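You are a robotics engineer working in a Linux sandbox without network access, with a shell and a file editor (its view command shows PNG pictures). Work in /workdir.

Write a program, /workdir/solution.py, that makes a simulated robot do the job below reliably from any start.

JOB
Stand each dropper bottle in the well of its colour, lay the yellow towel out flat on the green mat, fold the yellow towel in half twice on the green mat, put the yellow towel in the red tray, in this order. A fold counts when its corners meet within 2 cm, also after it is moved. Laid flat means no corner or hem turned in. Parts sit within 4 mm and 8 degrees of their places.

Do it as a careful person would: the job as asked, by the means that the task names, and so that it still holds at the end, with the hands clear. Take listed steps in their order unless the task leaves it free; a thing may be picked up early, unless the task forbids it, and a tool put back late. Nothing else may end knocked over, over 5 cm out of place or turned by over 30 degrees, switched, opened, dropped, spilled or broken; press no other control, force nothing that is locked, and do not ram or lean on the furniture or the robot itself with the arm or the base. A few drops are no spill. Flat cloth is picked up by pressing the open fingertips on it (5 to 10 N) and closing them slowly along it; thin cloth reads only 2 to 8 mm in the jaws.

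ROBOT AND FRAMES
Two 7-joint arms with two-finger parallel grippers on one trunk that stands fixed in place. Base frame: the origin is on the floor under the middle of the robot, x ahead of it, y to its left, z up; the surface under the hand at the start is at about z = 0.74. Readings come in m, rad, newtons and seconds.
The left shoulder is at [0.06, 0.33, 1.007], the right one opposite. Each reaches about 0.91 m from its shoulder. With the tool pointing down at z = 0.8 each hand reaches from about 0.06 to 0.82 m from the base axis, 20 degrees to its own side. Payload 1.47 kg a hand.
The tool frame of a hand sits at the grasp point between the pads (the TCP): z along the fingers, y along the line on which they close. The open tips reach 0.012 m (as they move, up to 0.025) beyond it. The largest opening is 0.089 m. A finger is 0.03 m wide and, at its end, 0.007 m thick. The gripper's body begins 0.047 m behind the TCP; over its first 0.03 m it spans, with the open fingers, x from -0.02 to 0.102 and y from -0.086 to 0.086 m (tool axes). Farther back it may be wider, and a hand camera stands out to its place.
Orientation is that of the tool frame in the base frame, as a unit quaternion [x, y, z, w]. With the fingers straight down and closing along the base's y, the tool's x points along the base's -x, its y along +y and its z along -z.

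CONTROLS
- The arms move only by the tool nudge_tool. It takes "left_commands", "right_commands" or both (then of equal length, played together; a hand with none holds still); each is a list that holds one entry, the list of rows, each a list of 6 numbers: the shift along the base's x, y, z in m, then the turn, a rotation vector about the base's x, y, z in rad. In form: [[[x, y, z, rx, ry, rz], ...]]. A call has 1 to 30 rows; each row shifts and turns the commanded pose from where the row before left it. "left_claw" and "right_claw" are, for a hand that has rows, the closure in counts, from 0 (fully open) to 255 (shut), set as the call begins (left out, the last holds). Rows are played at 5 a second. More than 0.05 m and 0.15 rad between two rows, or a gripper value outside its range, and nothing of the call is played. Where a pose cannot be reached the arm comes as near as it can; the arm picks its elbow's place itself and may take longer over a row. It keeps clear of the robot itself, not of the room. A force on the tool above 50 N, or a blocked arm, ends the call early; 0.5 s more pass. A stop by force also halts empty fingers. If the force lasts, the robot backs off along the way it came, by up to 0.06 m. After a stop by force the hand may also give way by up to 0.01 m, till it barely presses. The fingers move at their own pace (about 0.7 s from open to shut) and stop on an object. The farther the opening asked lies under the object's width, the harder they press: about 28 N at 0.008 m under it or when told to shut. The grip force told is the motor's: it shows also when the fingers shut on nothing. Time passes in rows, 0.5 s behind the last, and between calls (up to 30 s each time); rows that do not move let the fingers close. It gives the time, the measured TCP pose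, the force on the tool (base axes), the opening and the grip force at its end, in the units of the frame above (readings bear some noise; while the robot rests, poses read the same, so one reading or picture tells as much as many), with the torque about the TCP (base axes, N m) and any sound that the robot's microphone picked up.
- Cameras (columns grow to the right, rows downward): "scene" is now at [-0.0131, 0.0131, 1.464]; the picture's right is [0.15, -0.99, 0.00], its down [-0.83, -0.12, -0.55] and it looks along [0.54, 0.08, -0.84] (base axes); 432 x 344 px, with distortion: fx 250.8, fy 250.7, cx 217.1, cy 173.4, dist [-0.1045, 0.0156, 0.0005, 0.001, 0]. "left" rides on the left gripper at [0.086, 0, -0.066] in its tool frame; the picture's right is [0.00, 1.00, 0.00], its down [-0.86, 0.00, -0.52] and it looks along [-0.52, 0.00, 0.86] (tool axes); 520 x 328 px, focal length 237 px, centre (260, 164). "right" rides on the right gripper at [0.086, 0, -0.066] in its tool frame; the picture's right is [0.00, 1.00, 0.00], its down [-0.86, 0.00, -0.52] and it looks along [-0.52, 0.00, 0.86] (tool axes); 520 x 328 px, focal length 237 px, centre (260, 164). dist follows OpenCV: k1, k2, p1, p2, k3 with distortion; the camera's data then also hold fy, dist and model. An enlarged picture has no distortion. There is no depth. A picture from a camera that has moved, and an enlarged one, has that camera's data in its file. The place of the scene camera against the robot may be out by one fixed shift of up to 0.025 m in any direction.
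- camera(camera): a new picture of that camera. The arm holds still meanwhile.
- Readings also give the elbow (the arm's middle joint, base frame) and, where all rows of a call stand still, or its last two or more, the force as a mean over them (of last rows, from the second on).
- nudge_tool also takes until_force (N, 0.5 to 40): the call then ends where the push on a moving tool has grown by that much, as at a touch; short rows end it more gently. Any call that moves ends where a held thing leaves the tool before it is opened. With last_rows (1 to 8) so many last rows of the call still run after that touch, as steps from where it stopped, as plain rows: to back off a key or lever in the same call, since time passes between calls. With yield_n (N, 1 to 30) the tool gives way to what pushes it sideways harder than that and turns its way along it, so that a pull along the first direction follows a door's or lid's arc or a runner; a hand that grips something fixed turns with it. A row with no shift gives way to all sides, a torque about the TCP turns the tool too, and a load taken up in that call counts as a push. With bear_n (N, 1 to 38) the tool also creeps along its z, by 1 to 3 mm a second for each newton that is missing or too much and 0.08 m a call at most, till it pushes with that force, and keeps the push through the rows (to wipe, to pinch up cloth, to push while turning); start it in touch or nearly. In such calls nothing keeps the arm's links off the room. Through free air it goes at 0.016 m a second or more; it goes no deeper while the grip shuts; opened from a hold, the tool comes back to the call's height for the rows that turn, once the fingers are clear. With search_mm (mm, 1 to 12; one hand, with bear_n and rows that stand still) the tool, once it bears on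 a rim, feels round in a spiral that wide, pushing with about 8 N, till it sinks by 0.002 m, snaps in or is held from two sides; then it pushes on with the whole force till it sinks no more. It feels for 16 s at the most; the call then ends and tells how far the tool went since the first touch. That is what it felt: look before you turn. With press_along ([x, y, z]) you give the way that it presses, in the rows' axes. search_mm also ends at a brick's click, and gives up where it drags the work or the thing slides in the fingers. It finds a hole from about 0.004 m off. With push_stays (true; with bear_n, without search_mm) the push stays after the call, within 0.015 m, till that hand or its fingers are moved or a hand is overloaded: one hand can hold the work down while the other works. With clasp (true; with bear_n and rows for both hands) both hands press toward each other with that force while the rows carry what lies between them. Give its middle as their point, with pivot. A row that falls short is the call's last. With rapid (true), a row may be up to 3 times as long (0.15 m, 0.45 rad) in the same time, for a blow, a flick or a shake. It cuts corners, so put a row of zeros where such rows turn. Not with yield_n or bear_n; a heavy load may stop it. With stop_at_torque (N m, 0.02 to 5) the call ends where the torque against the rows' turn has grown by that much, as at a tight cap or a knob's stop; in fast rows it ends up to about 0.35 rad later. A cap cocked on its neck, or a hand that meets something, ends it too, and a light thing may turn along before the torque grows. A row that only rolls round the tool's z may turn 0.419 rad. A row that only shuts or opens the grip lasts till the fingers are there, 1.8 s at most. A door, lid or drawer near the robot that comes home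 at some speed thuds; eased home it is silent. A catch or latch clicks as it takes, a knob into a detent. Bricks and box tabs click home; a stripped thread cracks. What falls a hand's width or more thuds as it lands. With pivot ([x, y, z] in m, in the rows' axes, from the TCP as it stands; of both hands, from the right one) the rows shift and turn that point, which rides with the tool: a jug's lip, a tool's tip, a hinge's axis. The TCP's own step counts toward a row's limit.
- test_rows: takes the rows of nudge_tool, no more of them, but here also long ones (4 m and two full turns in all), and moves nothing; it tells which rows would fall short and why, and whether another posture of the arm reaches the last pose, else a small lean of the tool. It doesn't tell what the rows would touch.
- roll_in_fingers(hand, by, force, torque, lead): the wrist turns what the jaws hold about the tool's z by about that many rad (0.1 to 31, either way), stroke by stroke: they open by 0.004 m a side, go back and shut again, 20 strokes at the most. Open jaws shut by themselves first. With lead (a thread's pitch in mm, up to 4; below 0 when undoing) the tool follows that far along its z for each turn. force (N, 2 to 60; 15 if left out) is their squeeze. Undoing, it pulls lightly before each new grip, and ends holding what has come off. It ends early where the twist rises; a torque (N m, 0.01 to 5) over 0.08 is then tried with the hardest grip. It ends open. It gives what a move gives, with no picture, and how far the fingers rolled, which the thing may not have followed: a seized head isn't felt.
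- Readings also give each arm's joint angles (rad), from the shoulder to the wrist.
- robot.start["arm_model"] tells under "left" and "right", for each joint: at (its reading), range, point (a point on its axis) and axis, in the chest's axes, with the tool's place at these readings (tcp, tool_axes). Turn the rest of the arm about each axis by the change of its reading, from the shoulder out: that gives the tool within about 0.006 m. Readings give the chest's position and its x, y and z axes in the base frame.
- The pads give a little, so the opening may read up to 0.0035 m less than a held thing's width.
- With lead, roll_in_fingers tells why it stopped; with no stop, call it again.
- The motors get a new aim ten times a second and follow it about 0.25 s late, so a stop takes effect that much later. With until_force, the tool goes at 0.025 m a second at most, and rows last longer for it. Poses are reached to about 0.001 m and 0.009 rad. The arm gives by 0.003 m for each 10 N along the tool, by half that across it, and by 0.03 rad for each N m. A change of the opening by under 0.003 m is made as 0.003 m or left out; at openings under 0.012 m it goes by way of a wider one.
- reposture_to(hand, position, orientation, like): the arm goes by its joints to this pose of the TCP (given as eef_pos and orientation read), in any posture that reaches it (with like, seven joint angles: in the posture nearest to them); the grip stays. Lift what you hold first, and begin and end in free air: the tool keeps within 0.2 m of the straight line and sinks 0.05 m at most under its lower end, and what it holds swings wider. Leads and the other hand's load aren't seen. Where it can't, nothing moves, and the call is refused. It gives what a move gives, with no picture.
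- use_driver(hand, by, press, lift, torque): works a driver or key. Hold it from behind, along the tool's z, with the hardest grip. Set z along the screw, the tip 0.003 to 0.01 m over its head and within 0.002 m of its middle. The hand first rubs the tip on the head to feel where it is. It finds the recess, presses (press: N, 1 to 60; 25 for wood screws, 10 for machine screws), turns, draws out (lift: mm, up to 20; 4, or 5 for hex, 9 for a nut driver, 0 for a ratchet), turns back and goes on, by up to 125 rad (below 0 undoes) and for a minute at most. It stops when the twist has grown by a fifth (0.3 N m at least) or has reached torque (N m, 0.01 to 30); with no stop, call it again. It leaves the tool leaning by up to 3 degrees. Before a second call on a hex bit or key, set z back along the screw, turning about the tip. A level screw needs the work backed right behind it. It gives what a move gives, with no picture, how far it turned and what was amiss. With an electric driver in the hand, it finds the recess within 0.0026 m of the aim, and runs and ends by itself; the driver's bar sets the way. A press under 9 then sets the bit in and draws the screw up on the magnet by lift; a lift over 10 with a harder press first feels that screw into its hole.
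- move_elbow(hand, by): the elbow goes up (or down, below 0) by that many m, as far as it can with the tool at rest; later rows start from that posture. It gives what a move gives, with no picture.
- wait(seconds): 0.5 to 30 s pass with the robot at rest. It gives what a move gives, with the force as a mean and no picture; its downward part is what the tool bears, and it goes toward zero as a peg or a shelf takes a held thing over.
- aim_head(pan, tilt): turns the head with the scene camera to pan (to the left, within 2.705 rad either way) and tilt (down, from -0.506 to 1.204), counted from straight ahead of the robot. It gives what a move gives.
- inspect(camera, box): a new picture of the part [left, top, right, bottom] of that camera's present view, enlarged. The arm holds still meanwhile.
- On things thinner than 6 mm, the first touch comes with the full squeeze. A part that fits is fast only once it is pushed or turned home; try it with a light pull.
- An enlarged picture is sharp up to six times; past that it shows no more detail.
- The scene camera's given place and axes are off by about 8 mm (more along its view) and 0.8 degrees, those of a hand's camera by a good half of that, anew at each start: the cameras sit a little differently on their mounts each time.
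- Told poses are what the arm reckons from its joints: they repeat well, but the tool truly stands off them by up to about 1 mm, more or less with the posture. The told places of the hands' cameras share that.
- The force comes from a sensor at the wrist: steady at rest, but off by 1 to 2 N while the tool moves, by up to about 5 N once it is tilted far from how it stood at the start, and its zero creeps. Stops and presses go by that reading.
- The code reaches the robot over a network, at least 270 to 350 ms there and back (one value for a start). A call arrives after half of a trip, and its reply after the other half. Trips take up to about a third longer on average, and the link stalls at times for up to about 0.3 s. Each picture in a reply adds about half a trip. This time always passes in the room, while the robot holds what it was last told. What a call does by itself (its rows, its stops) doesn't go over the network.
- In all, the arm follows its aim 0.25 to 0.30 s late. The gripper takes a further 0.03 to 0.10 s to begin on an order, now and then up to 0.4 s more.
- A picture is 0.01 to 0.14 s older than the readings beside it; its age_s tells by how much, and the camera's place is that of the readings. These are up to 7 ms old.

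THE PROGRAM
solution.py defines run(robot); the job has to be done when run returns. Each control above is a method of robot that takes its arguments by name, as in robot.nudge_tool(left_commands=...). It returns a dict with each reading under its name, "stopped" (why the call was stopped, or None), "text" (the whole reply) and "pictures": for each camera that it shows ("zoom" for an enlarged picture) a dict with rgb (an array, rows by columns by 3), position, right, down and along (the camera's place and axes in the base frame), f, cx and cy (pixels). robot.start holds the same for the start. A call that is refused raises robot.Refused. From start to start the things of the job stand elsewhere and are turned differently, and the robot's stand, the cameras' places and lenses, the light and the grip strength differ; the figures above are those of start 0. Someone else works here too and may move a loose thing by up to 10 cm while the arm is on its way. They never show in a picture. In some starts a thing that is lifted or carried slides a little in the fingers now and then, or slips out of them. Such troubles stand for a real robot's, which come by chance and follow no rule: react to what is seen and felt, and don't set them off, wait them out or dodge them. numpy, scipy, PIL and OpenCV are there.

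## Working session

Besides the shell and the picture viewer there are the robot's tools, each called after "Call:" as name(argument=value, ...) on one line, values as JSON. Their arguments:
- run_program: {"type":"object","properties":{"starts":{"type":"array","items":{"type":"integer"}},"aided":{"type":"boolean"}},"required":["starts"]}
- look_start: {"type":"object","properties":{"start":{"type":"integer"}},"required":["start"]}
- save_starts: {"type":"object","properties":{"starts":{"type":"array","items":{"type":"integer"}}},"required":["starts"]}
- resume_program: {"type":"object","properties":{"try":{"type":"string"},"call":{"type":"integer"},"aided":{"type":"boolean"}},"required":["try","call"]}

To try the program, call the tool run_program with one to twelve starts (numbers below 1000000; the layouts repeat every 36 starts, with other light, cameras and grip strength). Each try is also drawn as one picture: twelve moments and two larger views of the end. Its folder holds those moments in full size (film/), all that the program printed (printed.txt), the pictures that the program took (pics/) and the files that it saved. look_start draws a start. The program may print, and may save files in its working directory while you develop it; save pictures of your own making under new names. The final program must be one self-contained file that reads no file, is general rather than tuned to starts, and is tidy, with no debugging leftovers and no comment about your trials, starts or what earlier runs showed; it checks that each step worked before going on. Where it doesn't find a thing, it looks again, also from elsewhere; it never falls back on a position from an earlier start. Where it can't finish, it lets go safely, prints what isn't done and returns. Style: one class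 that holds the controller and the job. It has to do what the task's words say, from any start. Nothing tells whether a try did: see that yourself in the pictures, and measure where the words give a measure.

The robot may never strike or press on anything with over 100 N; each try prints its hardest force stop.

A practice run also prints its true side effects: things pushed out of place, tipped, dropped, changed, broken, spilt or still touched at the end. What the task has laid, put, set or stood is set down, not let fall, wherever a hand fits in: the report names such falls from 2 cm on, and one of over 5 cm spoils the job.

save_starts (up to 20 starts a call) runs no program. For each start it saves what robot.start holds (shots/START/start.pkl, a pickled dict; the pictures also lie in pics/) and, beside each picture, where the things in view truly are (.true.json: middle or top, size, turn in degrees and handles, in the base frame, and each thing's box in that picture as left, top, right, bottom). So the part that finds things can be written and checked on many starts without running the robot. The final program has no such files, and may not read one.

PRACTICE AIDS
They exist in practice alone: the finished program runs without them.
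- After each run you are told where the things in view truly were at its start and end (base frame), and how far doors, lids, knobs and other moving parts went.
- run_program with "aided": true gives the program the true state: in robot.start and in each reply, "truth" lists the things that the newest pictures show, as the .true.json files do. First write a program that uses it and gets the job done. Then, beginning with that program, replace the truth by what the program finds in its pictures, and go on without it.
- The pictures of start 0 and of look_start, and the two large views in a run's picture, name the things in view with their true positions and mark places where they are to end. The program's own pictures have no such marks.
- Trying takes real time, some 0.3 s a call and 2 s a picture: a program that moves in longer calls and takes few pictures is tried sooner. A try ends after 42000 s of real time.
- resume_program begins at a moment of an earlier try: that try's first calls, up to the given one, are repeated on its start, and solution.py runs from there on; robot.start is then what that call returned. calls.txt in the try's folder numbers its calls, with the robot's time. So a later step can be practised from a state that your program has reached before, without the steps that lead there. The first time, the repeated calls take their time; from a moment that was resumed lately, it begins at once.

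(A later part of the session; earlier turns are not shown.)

View /workdir/dev/v.png

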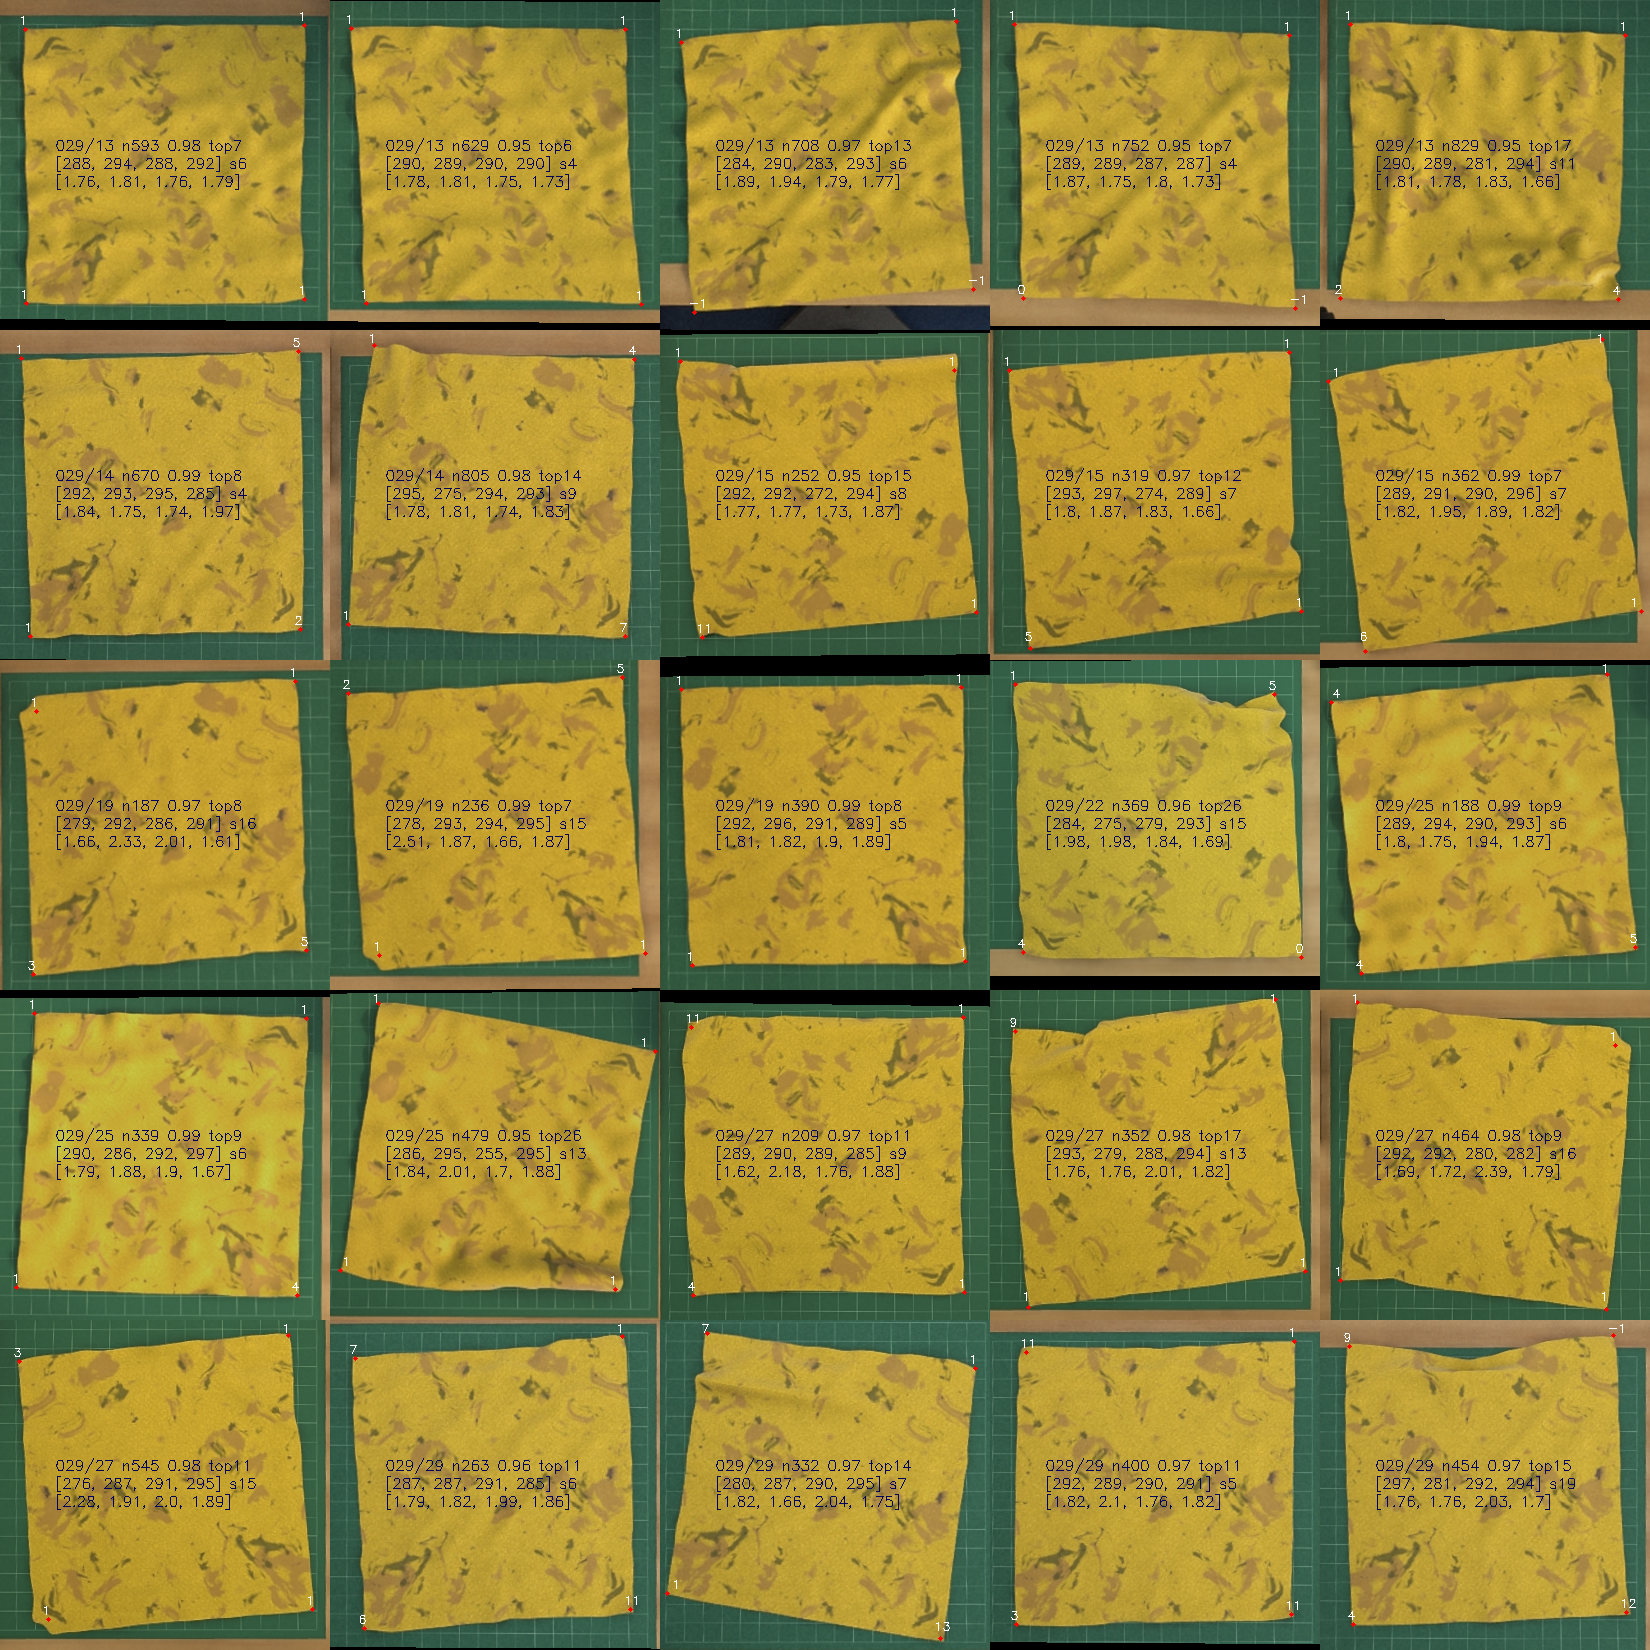

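```bash
cd /workdir; ls; wc -l src/*.py dev/dbg.py dev/x11.py
```

```text
dev
m0.png
m1.png
pics
runs
shots
solution.py
src
start0
v.png
   556 src/bottles.py
   367 src/core.py
   246 src/fold.py
   104 src/head.py
   123 src/survey.py
    57 src/tail.py
   425 src/towel.py
    89 src/vision.py
   140 dev/dbg.py
   124 dev/x11.py
  2231 total
```

```bash
cd /workdir; cat src/head.py src/core.py
```

```text
"""Racks the dropper bottles, then spreads the towel, folds it twice and puts it in the tray."""
from itertools import combinations, product

import cv2
import numpy as np
from scipy import ndimage
from scipy.optimize import least_squares, minimize
from scipy.spatial.distance import cdist
from scipy.spatial.transform import Rotation

STEPS = ('standing the bottles in their wells', 'laying the towel flat', 'the first fold', 'the second fold',
         'putting the towel in the tray')
HANDS = ('left', 'right')
SIDE = {'left': 1.0, 'right': -1.0}
UP = np.array([0.0, 0.0, 1.0])
DOWN = [0.0, 0.0, -1.0]
RED, GREEN, BLUE = range(3)
POSE_SCALE = np.array([1, 1, 1, 0.3, 0.3, 0.3])  # weighs turns against shifts
JAW_SPAN = 0.089
UPRIGHT_REACH = 0.715                        # from the shoulder, of a tool that points straight down at the table
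CAMERA_AT = np.array([0.086, 0.0, -0.066])  # in the tool frame
SIGHT = 0.32                                # tool tilt at which its camera has a clear view straight down
# Balls that enclose a hand: x, y, z in the tool frame, and radius.
HAND_BALLS = np.array([
    [0, 0, -0.02, 0.022], [0, 0.035, -0.06, 0.022], [0, -0.035, -0.06, 0.022],
    [0, 0.025, -0.1, 0.036], [0, -0.025, -0.1, 0.036], [0, 0, -0.15, 0.045],
    [-0.05, 0, -0.11, 0.028], [0.086, 0, -0.068, 0.022], [0.06, 0, -0.1, 0.015]])
# The middles of the wells' rings, from the middle of the stand's foot, lowest row first.
WELLS = np.array([(x, y, z) for x, z, count in ((-0.046, 0.0238, 3), (0.0, 0.0397, 4), (0.046, 0.0556, 4))
                  for y in 0.042 * (np.arange(count) - (count - 1) / 2)])
RING_RADIUS = 0.0189
WELL_DEPTH = 0.016
STAND_HALF = np.array([0.069, 0.085])
STAND_HEIGHT = 0.12                          # with its bottles
STAND_BALLS = np.array([(x + along, y, height, 0.008) for x, z in np.unique(WELLS[:, ::2], axis=0)
                        for along in np.linspace(-0.015, 0.015, 4) for y in np.linspace(-0.077, 0.077, 18)
                        for height in np.arange(z - 0.008, 0, -0.011)])
# Offsets at which a bottle feels for its well, one after the other.
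PROBES = np.array([(0, 0)] + [(radius * np.cos(angle), radius * np.sin(angle)) for radius in (0.0022, 0.004)
                              for angle in np.radians([0, 180, 60, -60, 120, -120])])
# Spots on a bottle: height, radius, and angle round its axis from the seen side.
# Those of its outline, and of its skin clear of the label, come as foot, both flanks and top.
BOTTLE_OUTLINE = np.array([
    [(0.0, 0.0125, angle) for angle in np.linspace(-1.1, 1.1, 6)],
    *([(height, 0.0125, side) for height in (0.002, 0.007, 0.012, 0.038, 0.042, 0.046)] for side in (-1.57, 1.57)),
    [(height, radius, side * angle) for side in (-1, 1)
     for height, radius, angle in ((0.046, 0.0125, 2.0), (0.063, 0.0086, 1.7), (0.064, 0.0086, 2.3))]])
BOTTLE_SKIN = np.array([
    [(0.008, 0.0125, angle) for angle in np.linspace(-0.7, 0.7, 4)],
    *([(0.041, 0.0125, 0.7 * side), (0.041, 0.0125, 0.2 * side), (0.048, 0.0105, 0.9 * side),
       (0.058, 0.0086, 0.45 * side)] for side in (-1, 1)),
    [(0.057, 0.0086, 0), (0.063, 0.008, 0), (0.065, 0.005, -1.3), (0.065, 0.005, 1.3)]])
BOTTLE_FLANKS = np.array([(height, 0.0125, side) for height in np.linspace(0.012, 0.046, 8) for side in (-1.57, 1.57)])
BOTTLE_TOP = np.array([(height, radius, angle) for height, radius, count in ((0.064, 0.0086, 24), (0.077, 0.003, 10))
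                       for angle in np.arange(count) * 2 * np.pi / count])
BOTTLE_PROFILE = np.array([*BOTTLE_OUTLINE[:3].reshape(-1, 3), *(
    (height, radius, side) for side in (-1.57, 1.57) for height, radius
    in ((0.05, 0.01), (0.054, 0.0086), (0.058, 0.0086), (0.062, 0.0086), (0.069, 0.0035), (0.072, 0.0032), (0.075, 0.003)))])
BOTTLE_BALLS = ((0.01, 0.013), (0.024, 0.013), (0.038, 0.013), (0.057, 0.009), (0.072, 0.004))  # height, radius
BOTTLE_HEIGHT = 0.077
BOTTLE_RADIUS = 0.0125
CAP_FOOT = 0.054                             # height on a bottle at which the finger tips grip its cap
CAP_OPENING = 0.032
TOWEL_SIDE = 0.3
CORNER_ANGLES = np.radians([135, 45, -45, -135])  # near left, far left, far right, near right
PINCH = 0.05                                 # opening for a pinch of cloth
PINCH_INSET = 0.039                          # of a pinch's middle from the hem
CREASE_PINCH = 0.043
TWO_LAYERS = 0.0034                          # the jaws read more than this on a ridge of doubled cloth
TRAY_SIDE = 0.216
TRAY_HEIGHT = 0.028


class Job:
    """The controller of the two arms, and the job done with it."""

    def __init__(self, robot):
        self.robot = robot
        self.state = robot.start
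        self.model = {hand: self.read_model(hand) for hand in HANDS}
        self.mount = {hand: np.eye(4) for hand in HANDS}
        self.lens = {hand: self.read_lens(hand) for hand in HANDS}
        self.table_z = 0.74
        self.mat_z = 0.742
        self.wall_y = self.model['left']['point'][0, 1] + 0.16  # taken as near until it is seen
        self.front_x = 0.0
        self.boxes = {}                                          # to keep clear of: centre, yaw, half sides, height
        self.clutter = 0.12                                      # height of what else may stand on the table
        self.wood = None
        self.mat = self.mat_size = self.mat_yaw = None
        self.stand = self.stand_yaw = self.well_colours = None
        self.feet = {}                                           # of the standing bottles, by their wells
        self.fallen = {}                                         # foot and axis of the lying ones
        self.refuted = []                                        # places that proved empty
        self.bias = np.zeros(2)                                  # where wells are felt to be, from where they are seen
        self.racked = set()
        self.held = None                                         # the held bottle's foot, in the tool frame
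        self.tray = self.tray_yaw = None
        self.used = []                                           # places at which the towel has just been held
        self.trailing = 0                                        # the way along x in which it has just been laid
        self.touches = 0                                         # how often it has been touched up since
        self.swatches = []                                       # its pattern at each corner
        self.done = 0                                            # steps of the job
        self.goes = 0                                            # at the step at hand

    # ------------------------------------------------------------------ poses

    @staticmethod
    def frame(place, yaw=0.0, tilt=0.0):
        """Tool pointing down, its camera side towards yaw, its fingers tilted that way."""
        pose = np.eye(4)
        pose[:3, :3] = Rotation.from_euler('ZYX', [yaw, -tilt, np.pi]).as_matrix()
        pose[:3, 3] = place
        return pose

    @staticmethod
    def moved(pose, shift=(0, 0, 0), turn=(0, 0, 0), to=None):
        """The pose shifted (or put at a place) and turned about the base's axes."""
        new = pose.copy()
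        new[:3, :3] = Rotation.from_rotvec(turn).as_matrix() @ pose[:3, :3]
        new[:3, 3] = (pose[:3, 3] if to is None else np.asarray(to)) + shift
        return new

    @staticmethod
    def step(a, b):
        """Shift and rotation vector from pose(s) a to pose(s) b."""
        turn = Rotation.from_matrix(b[..., :3, :3] @ np.swapaxes(a[..., :3, :3], -1, -2))
        return np.concatenate([b[..., :3, 3] - a[..., :3, 3], turn.as_rotvec()], -1)

    @staticmethod
    def unit(vector):
        return vector / (np.linalg.norm(vector, axis=-1, keepdims=True) + 1e-12)

    @staticmethod
    def heading(vector):
        return np.arctan2(vector[1], vector[0])

    @staticmethod
    def towards(angle):
        return np.array([np.cos(angle), np.sin(angle)])

    @staticmethod
    def wrapped(angle):
        return (angle + np.pi) % (2 * np.pi) - np.pi

    def beyond(self, points, centre, yaw, half):
        """How far points lie outside a level rectangle, along each of its two axes."""
        axes = np.array([self.towards(yaw), self.towards(yaw + np.pi / 2)])
        return np.abs((points[..., :2] - centre[:2]) @ axes.T) - half

    @staticmethod
    def tip_reach(opening):
        """How far the finger tips stand beyond the TCP."""
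        return 0.025 - 0.013 * (opening / JAW_SPAN) ** 3

    def pose(self, hand):
        pose = np.eye(4)
        pose[:3, :3] = Rotation.from_quat(self.state[hand + '_orientation']).as_matrix()
        pose[:3, 3] = self.state[hand + '_eef_pos']
        return pose

    def joints(self, hand):
        return np.array(self.state[hand + '_joint angles'])

    def width(self, hand):
        return self.state[hand + '_width']

    def force(self, hand):
        return np.array(self.state[hand + '_ft_force'])

    # ------------------------------------------------------------- kinematics

    def read_model(self, hand):
        start = self.robot.start
        model = {key: np.array(value, float) for key, value in start['arm_model'][hand].items()}
        model['point'] += start['chest position']
        model['tcp'] += start['chest position']
        model['axis'] = self.unit(model['axis'])
        model['tool_axes'] = Rotation.from_matrix(model['tool_axes'].T).as_matrix()
        return model

    def forward(self, hand, q):
        """Joint points, joint axes and tool poses for a stack of postures."""
        model = self.model[hand]
        turn, shift = np.tile(np.eye(3), (len(q), 1, 1)), np.zeros((len(q), 3))
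        points, axes = np.zeros((2, len(q), 7, 3))
        for j in range(7):
            points[:, j] = turn @ model['point'][j] + shift
            axes[:, j] = turn @ model['axis'][j]
            spin = Rotation.from_rotvec(axes[:, j] * (q[:, [j]] - model['at'][j])).as_matrix()
            turn = spin @ turn
            shift = np.einsum('nij,nj->ni', spin, shift - points[:, j]) + points[:, j]
        tool = np.tile(np.eye(4), (len(q), 1, 1))
        tool[:, :3, :3] = turn @ model['tool_axes']
        tool[:, :3, 3] = turn @ model['tcp'] + shift
        return points, axes, tool

    @staticmethod
    def slopes(points, axes, tool):
        """How the tool's pose changes with each joint."""
        return np.concatenate([np.cross(axes, tool[:, None, :3, 3] - points), axes], 2) * POSE_SCALE

    def agility(self, hand, q):
        """How far postures are from those in which the tool cannot move every way."""
        slope = self.slopes(*self.forward(hand, q.reshape(-1, 7)))
        return np.sqrt(np.abs(np.linalg.eigvalsh(slope.transpose(0, 2, 1) @ slope)[:, 0])).reshape(q.shape[:-1])

    def inverse(self, hand, q, poses, swivel=None, rounds=3):
        """Postures near q for the poses, and the misses. Swivel swings the elbow inwards."""
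        low, high = self.model[hand]['range'].T
        for _ in range(rounds):
            points, axes, tool = self.forward(hand, q)
            error = self.step(tool, poses) * POSE_SCALE
            miss = np.linalg.norm(error, axis=1)
            slope = self.slopes(points, axes, tool)
            if swivel is not None:
                line = self.unit(points[:, 4] - points[:, 0])
                inward = self.unit(np.cross(line, UP)) * SIDE[hand]
                upward = np.cross(inward, line) * SIDE[hand]
                a, b = (((points[:, 3] - points[:, 0]) * v).sum(1, keepdims=True) for v in (inward, upward))
                across = (inward * b - upward * a) / (a * a + b * b)
                swing = (np.cross(axes, points[:, [3]] - points) * across[:, None]).sum(2, keepdims=True)
                swing[:, 3:] = 0
                slope = np.concatenate([slope, 0.1 * swing], 2)
                error = np.c_[error, 0.1 * (swivel - np.arctan2(a, b)[:, 0])]
            normal = slope.transpose(0, 2, 1) @ slope + 1e-4 * np.eye(error.shape[1])
            change = (slope @ np.linalg.solve(normal, error[..., None]))[..., 0]
            change *= np.minimum(1, 0.4 / (np.abs(change).max(1, keepdims=True) + 1e-9))
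            q = np.clip(q + change, low, high)
        return q, miss

    def follow(self, hand, q, paths, parts=6):
        """The postures an arm runs through along straight paths, and its worst miss."""
        trail, worst = [q], np.zeros(len(q))
        for k in range(paths.shape[1] - 1):
            step = self.step(paths[:, k], paths[:, k + 1])
            for share in np.arange(1, parts + 1) / parts:
                poses = paths[:, k].copy()
                poses[:, :3, 3] += share * step[:, :3]
                poses[:, :3, :3] = Rotation.from_rotvec(share * step[:, 3:]).as_matrix() @ poses[:, :3, :3]
                q, miss = self.inverse(hand, q, poses, rounds=4)
                worst = np.maximum(worst, miss)
                trail.append(q)
        return np.stack(trail, 1), worst

    def balls(self, hand, q):
        """Balls (x, y, z, radius) around an arm: base to forearm, wrist, then hand."""
        points, axes, tool = self.forward(hand, q.reshape(-1, 7))
        shoulder, elbow, wrist, flange = (points[:, j] for j in (0, 3, 4, 6))
        hub, bulge, back, cheek = (SIDE[hand] * axes[:, j] for j in (1, 3, 4, 5))
        arm = [(shoulder - 0.2 * UP, 0.065), (shoulder - 0.1 * UP, 0.065), (shoulder, 0.065),
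               (shoulder + 0.055 * hub, 0.06), ((shoulder + elbow) / 2, 0.06), (elbow, 0.06),
               (elbow + 0.08 * bulge, 0.062), (wrist + 0.27 * back + 0.055 * bulge, 0.062),
               (wrist + 0.17 * back, 0.055), (wrist + 0.08 * back + 0.04 * cheek, 0.045),
               (wrist + 0.055 * cheek, 0.05), (wrist, 0.05), (flange - 0.11 * tool[:, :3, 2], 0.045),
               (flange - 0.04 * tool[:, :3, 2], 0.045)]
        arm += [(tool[:, :3, :3] @ ball[:3] + tool[:, :3, 3], ball[3]) for ball in HAND_BALLS]
        balls = np.stack([np.c_[centre, np.full(len(centre), radius)] for centre, radius in arm], 1)
        return balls.reshape(q.shape[:-1] + balls.shape[1:])

    @staticmethod
    def gap(a, b):
        """The least distance between two sets of balls."""
        a, b = a[..., :, None, :], b[..., None, :, :]
        return (np.linalg.norm(a[..., :3] - b[..., :3], axis=-1) - a[..., 3] - b[..., 3]).min((-1, -2))

    def arm_room(self, left, right):
        """The least room between the two arms; elbows and forearms need more than hands."""
        return min(self.gap(left, right).min(), self.gap(left[..., 4:10, :], right[..., 4:10, :]).min() / 2 - 0.003)

    @staticmethod
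    def squeeze(room, least, easy):
        """A cost that is zero with easy room, one with the least, and prohibitive below."""
        return np.clip((easy - room) / (easy - least), 0, None) ** 2 + 100 * (room < least)

    def strain(self, hand, q, balls):
        """The cost of postures for being near joint limits, the room or the robot itself."""
        low, high = self.model[hand]['range'].T
        centres, radii = balls[..., :3], balls[..., 3]
        cost = self.squeeze(np.minimum(q - low, high - q).min(-1), 0.15, 0.75)
        cost += self.squeeze(q[..., 3], 0.6, 0.9)
        cost += self.squeeze(self.gap(balls[..., :5, :], balls[..., 9:, :]), 0.005, 0.04)
        mast = np.linalg.norm(centres[..., :2] - [-0.04, 0], axis=-1) - radii - 0.05
        cost += self.squeeze(mast.min(-1), 0.0, 0.03)
        cost += self.squeeze((centres[..., 4:, 2] - radii[..., 4:]).min(-1) - self.table_z, 0.003, 0.01)
        cost += self.squeeze(self.wall_y - (centres[..., 1] + radii).max(-1), 0.004, 0.035)
        cost += self.squeeze(self.elbow_room(balls), 0.012, 0.08)
        for *rectangle, height in self.boxes.values():
            outside = np.concatenate([self.beyond(centres, *rectangle), centres[..., 2:] - self.table_z - height], -1)
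            cost += self.squeeze((np.linalg.norm(np.maximum(outside, 0), axis=-1) - radii).min(-1), 0.002, 0.015)
        return cost

    def elbow_room(self, balls):
        """How far an elbow stays from the wall; it swings unforeseeably once over the shoulder."""
        limit = min(self.wall_y, self.model['left']['point'][0, 1] + 0.17)
        return limit - (balls[..., 5:9, 1] + balls[..., 5:9, 3]).max(-1)

    def in_reach(self, hand, pose):
        """The pose, its tool tipped away from the shoulder as far as the reach demands."""
        shoulder = self.model[hand]['point'][0]
        axis = self.unit(np.cross(pose[:3, 3] - shoulder, UP))
        for angle in np.arange(0, 1.4, 0.05):
            tipped = self.moved(pose, turn=axis * angle)
            along = tipped[:3, 2]
            span = tipped[:3, 3] - 0.247 * along - shoulder
            if np.hypot(span @ along, np.linalg.norm(np.cross(span, along)) - 0.076) < 0.615:
                break
        return tipped

    # --------------------------------------------------------------- planning

    def rate(self, hand, paths, costs):
        """Rates each path from several postures; the first of each is the one rows lead to."""
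        paths, now = np.array(paths), self.joints(hand)
        count = len(paths)
        lead = np.stack([np.tile(self.pose(hand), (count, 1, 1)), paths[:, 0]], 1)
        by_rows, miss = self.follow(hand, np.tile(now, (count, 1)), lead, parts=10)
        entries, misses = [by_rows], [miss]
        swivels = (-0.3, 0.0, 0.35, 0.7, 1.05) if hand == 'left' else (-0.4, 0.0, 0.5)
        for swivel, bend in product(swivels, (-1, 1)):
            seed = np.array([1.4 * bend * np.sign(swivel), 0.6 * bend, -1.4 * bend * np.sign(swivel), 1.9, 0, 1.3, 0])
            q, miss = self.inverse(hand, np.tile(seed, (count, 1)), paths[:, 0], swivel, rounds=18)
            entries.append(now + np.linspace(0, 1, 11)[:, None] * (q - now)[:, None])
            misses.append(miss)
        entry, miss = np.concatenate(entries), np.concatenate(misses)
        index = np.tile(np.arange(count), len(entries))
        by_joints = np.arange(len(index)) >= count
        keep = miss < 0.002
        entry, index, by_joints = entry[keep], index[keep], by_joints[keep]
        if not len(index):
            return []
        trail, miss = self.follow(hand, entry[:, -1], paths[index])
        balls, entry_balls = self.balls(hand, trail), self.balls(hand, entry)
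        on_entry = self.strain(hand, entry, entry_balls)
        heights = entry_balls[:, :, -len(HAND_BALLS), 2] - self.table_z - 0.045
        ends = heights[:, [0, -1]].min(1)
        sags = heights.min(1) < np.clip(self.clutter + 0.015, ends - 0.045, ends - 0.01)
        stiff = np.minimum(self.agility(hand, trail).min(1), self.agility(hand, entry[:, 1:]).min(1) + by_joints)
        cost = (np.asarray(costs)[index] + self.strain(hand, trail, balls).max(1) + 100 * (miss > 0.002)
                + 0.3 * np.maximum(on_entry.max(1) - on_entry[:, 0], 0) + 30 * sags + 2 * self.squeeze(stiff, 0.018, 0.045)
                + 0.15 * by_joints + 0.02 * np.abs(entry[:, -1] - now).sum(1))
        return [dict(index=index[k], path=paths[index[k]], posture=entry[k, -1], by_joints=by_joints[k],
                     cost=cost[k], balls=balls[k], entry=entry_balls[k]) for k in np.argsort(cost)[:60]]

    def plan(self, choices):
        """Picks for each hand one of its (paths, costs), clear of the other arm; None if none is."""
        rated = {hand: [option for option in self.rate(hand, *choices[hand]) if option['cost'] < 25]
                 for hand in choices}
        now = {hand: self.balls(hand, self.joints(hand)[None]) for hand in HANDS}
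        tightest = min(0.004, self.arm_room(*now.values()) - 0.003)
        best, least = None, 25.0
        for options in product(*rated.values()):
            plan = dict(zip(rated, options))
            cost = sum(option['cost'] for option in options)
            if cost >= least:
                continue
            left, right = (plan.get(hand) or dict(entry=now[hand], balls=now[hand]) for hand in HANDS)
            cost += self.squeeze(self.arm_room(left['balls'], right['balls']), 0.004, 0.04)
            if cost >= least:
                continue
            left_first = min(self.arm_room(left['entry'], right['entry'][:1]), self.arm_room(left['entry'][-1:], right['entry']))
            right_first = min(self.arm_room(left['entry'][:1], right['entry']), self.arm_room(left['entry'], right['entry'][-1:]))
            cost += 0.3 * self.squeeze(max(left_first, right_first), tightest, 0.04)
            if cost < least:
                order = HANDS if left_first > right_first else HANDS[::-1]
                best, least = {hand: plan[hand] for hand in order if hand in plan}, cost
        return best

    def enter(self, plan, opening=None):
        """Brings the hands to the first poses of a plan, in the planned postures."""
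        for hand, option in plan.items():
            first = option['path'][0]
            if option['by_joints']:
                self.reposture(hand, first, option['posture'])
            if not self.move({hand: [first]}, opening=opening):
                return False
        return True

    def travel(self, hand, poses, costs=None, opening=None):
        """Takes a free hand to the easiest of the poses."""
        plan = self.plan({hand: ([[pose] for pose in poses], costs or [0.0] * len(poses))})
        return plan is not None and self.enter(plan, opening)

    # ----------------------------------------------------------------- motion

    def call(self, control, **arguments):
        reply = getattr(self.robot, control)(**arguments)
        if 'left_eef_pos' in reply:
            self.state = reply
        return reply

    def reposture(self, hand, pose, posture):
        try:
            self.call('reposture_to', hand=hand, position=pose[:3, 3].tolist(), like=posture.tolist(),
                      orientation=Rotation.from_matrix(pose[:3, :3]).as_quat().tolist())
        except self.robot.Refused:
            return False
        return not self.state['stopped']

    def play(self, rows, opening=None, **options):
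        """Plays rows for one or both hands; False if a call was cut short."""
        for first in range(0, len(next(iter(rows.values()))), 30):
            arguments = dict(options)
            for hand in rows:
                arguments[hand + '_commands'] = [np.asarray(rows[hand][first:first + 30], float).tolist()]
                if opening is not None:
                    arguments[hand + '_claw'] = int(np.clip(round(255 * (1 - opening / JAW_SPAN)), 0, 255))
            reply = self.call('nudge_tool', **arguments)
            if reply['stopped'] or 'out of reach' in reply['text']:
                return False
        return True

    def shun_wall(self, path):
        """Swings the left elbow inwards first where a path would take it close to the wall."""
        pose, posture, steps = self.pose('left'), self.joints('left')[None], []
        while len(steps) < 14:
            trail, _ = self.follow('left', posture, np.array([[pose, *path]]))
            if self.elbow_room(self.balls('left', trail)).min() > (0.025 if steps else 0.005):
                for posture in steps if pose[2, 3] < self.table_z + 0.22 else steps[-1:]:
                    self.reposture('left', pose, posture)
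                return
            posture = self.inverse('left', self.inverse('left', posture, pose[None], 1.2, rounds=1)[0], pose[None])[0]
            steps.append(posture[0])

    def move(self, paths, speed=0.24, settle=0, **options):
        """Moves the hands together in straight lines through their poses."""
        if ('left' in paths and not self.holds_bottle()
                and max(self.pose('left')[2, 3], paths['left'][-1][2, 3]) > self.table_z + 0.1):
            self.shun_wall(paths['left'])
        steps = {hand: self.step(np.array([self.pose(hand), *path[:-1]]), np.array(path))
                 for hand, path in paths.items()}
        stack = np.array(list(steps.values()))
        counts = np.maximum(np.linalg.norm(stack[..., :3], axis=-1) / (0.2 * speed),
                            np.linalg.norm(stack[..., 3:], axis=-1) / 0.14).max(0)
        counts = np.maximum(np.ceil(counts), 1).astype(int)
        rows = {hand: np.r_[np.repeat(step / counts[:, None], counts, 0), np.zeros((settle, 6))]
                for hand, step in steps.items()}
        return self.play(rows, **options)

    def leave(self, paths, speed=0.1):
        """Moves hands away from what they have let go of, also where its leaving ends a call."""
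        for k in range(len(next(iter(paths.values())))):
            leg = {hand: path[k:k + 1] for hand, path in paths.items()}
            if not self.move(leg, speed) and 'left the tool' in self.state['text']:
                self.move(leg, speed)

    def shift(self, hands, by, **options):
        return self.move({hand: [self.moved(self.pose(hand), by)] for hand in hands}, **options)

    def stay(self, hands, rows=1, **options):
        return self.play({hand: np.zeros((rows, 6)) for hand in hands}, **options)

    def park(self, hand):
        """Lifts a free hand and takes it to its own side, out of the other's way."""
        self.rise([hand])
        place = np.array([0.33, 0.3 if hand == 'left' else -0.4, 1.08])
        if np.linalg.norm(self.pose(hand)[:3, 3] - place) > 0.02:
            self.travel(hand, [self.frame(place, yaw) for yaw in (0.0, -0.6, 0.6)], [0.0, 0.1, 0.1])

    def rise(self, hands, height=0.2):
        low = [hand for hand in hands if self.pose(hand)[2, 3] < self.table_z + height - 0.01]
        if low:
            tops = {hand: self.moved(self.pose(hand), to=[*self.pose(hand)[:2, 3], self.table_z + height])
                    for hand in low}
            self.move({hand: [self.in_reach(hand, top)] for hand, top in tops.items()})

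    def unfold_arms(self):
        """Swings the left elbow away from the wall, then turns both hands' cameras outwards."""
        self.shun_wall([self.moved(self.pose('left'), [0, 0.02, 0])])
        self.park('right')
        self.park('left')
```

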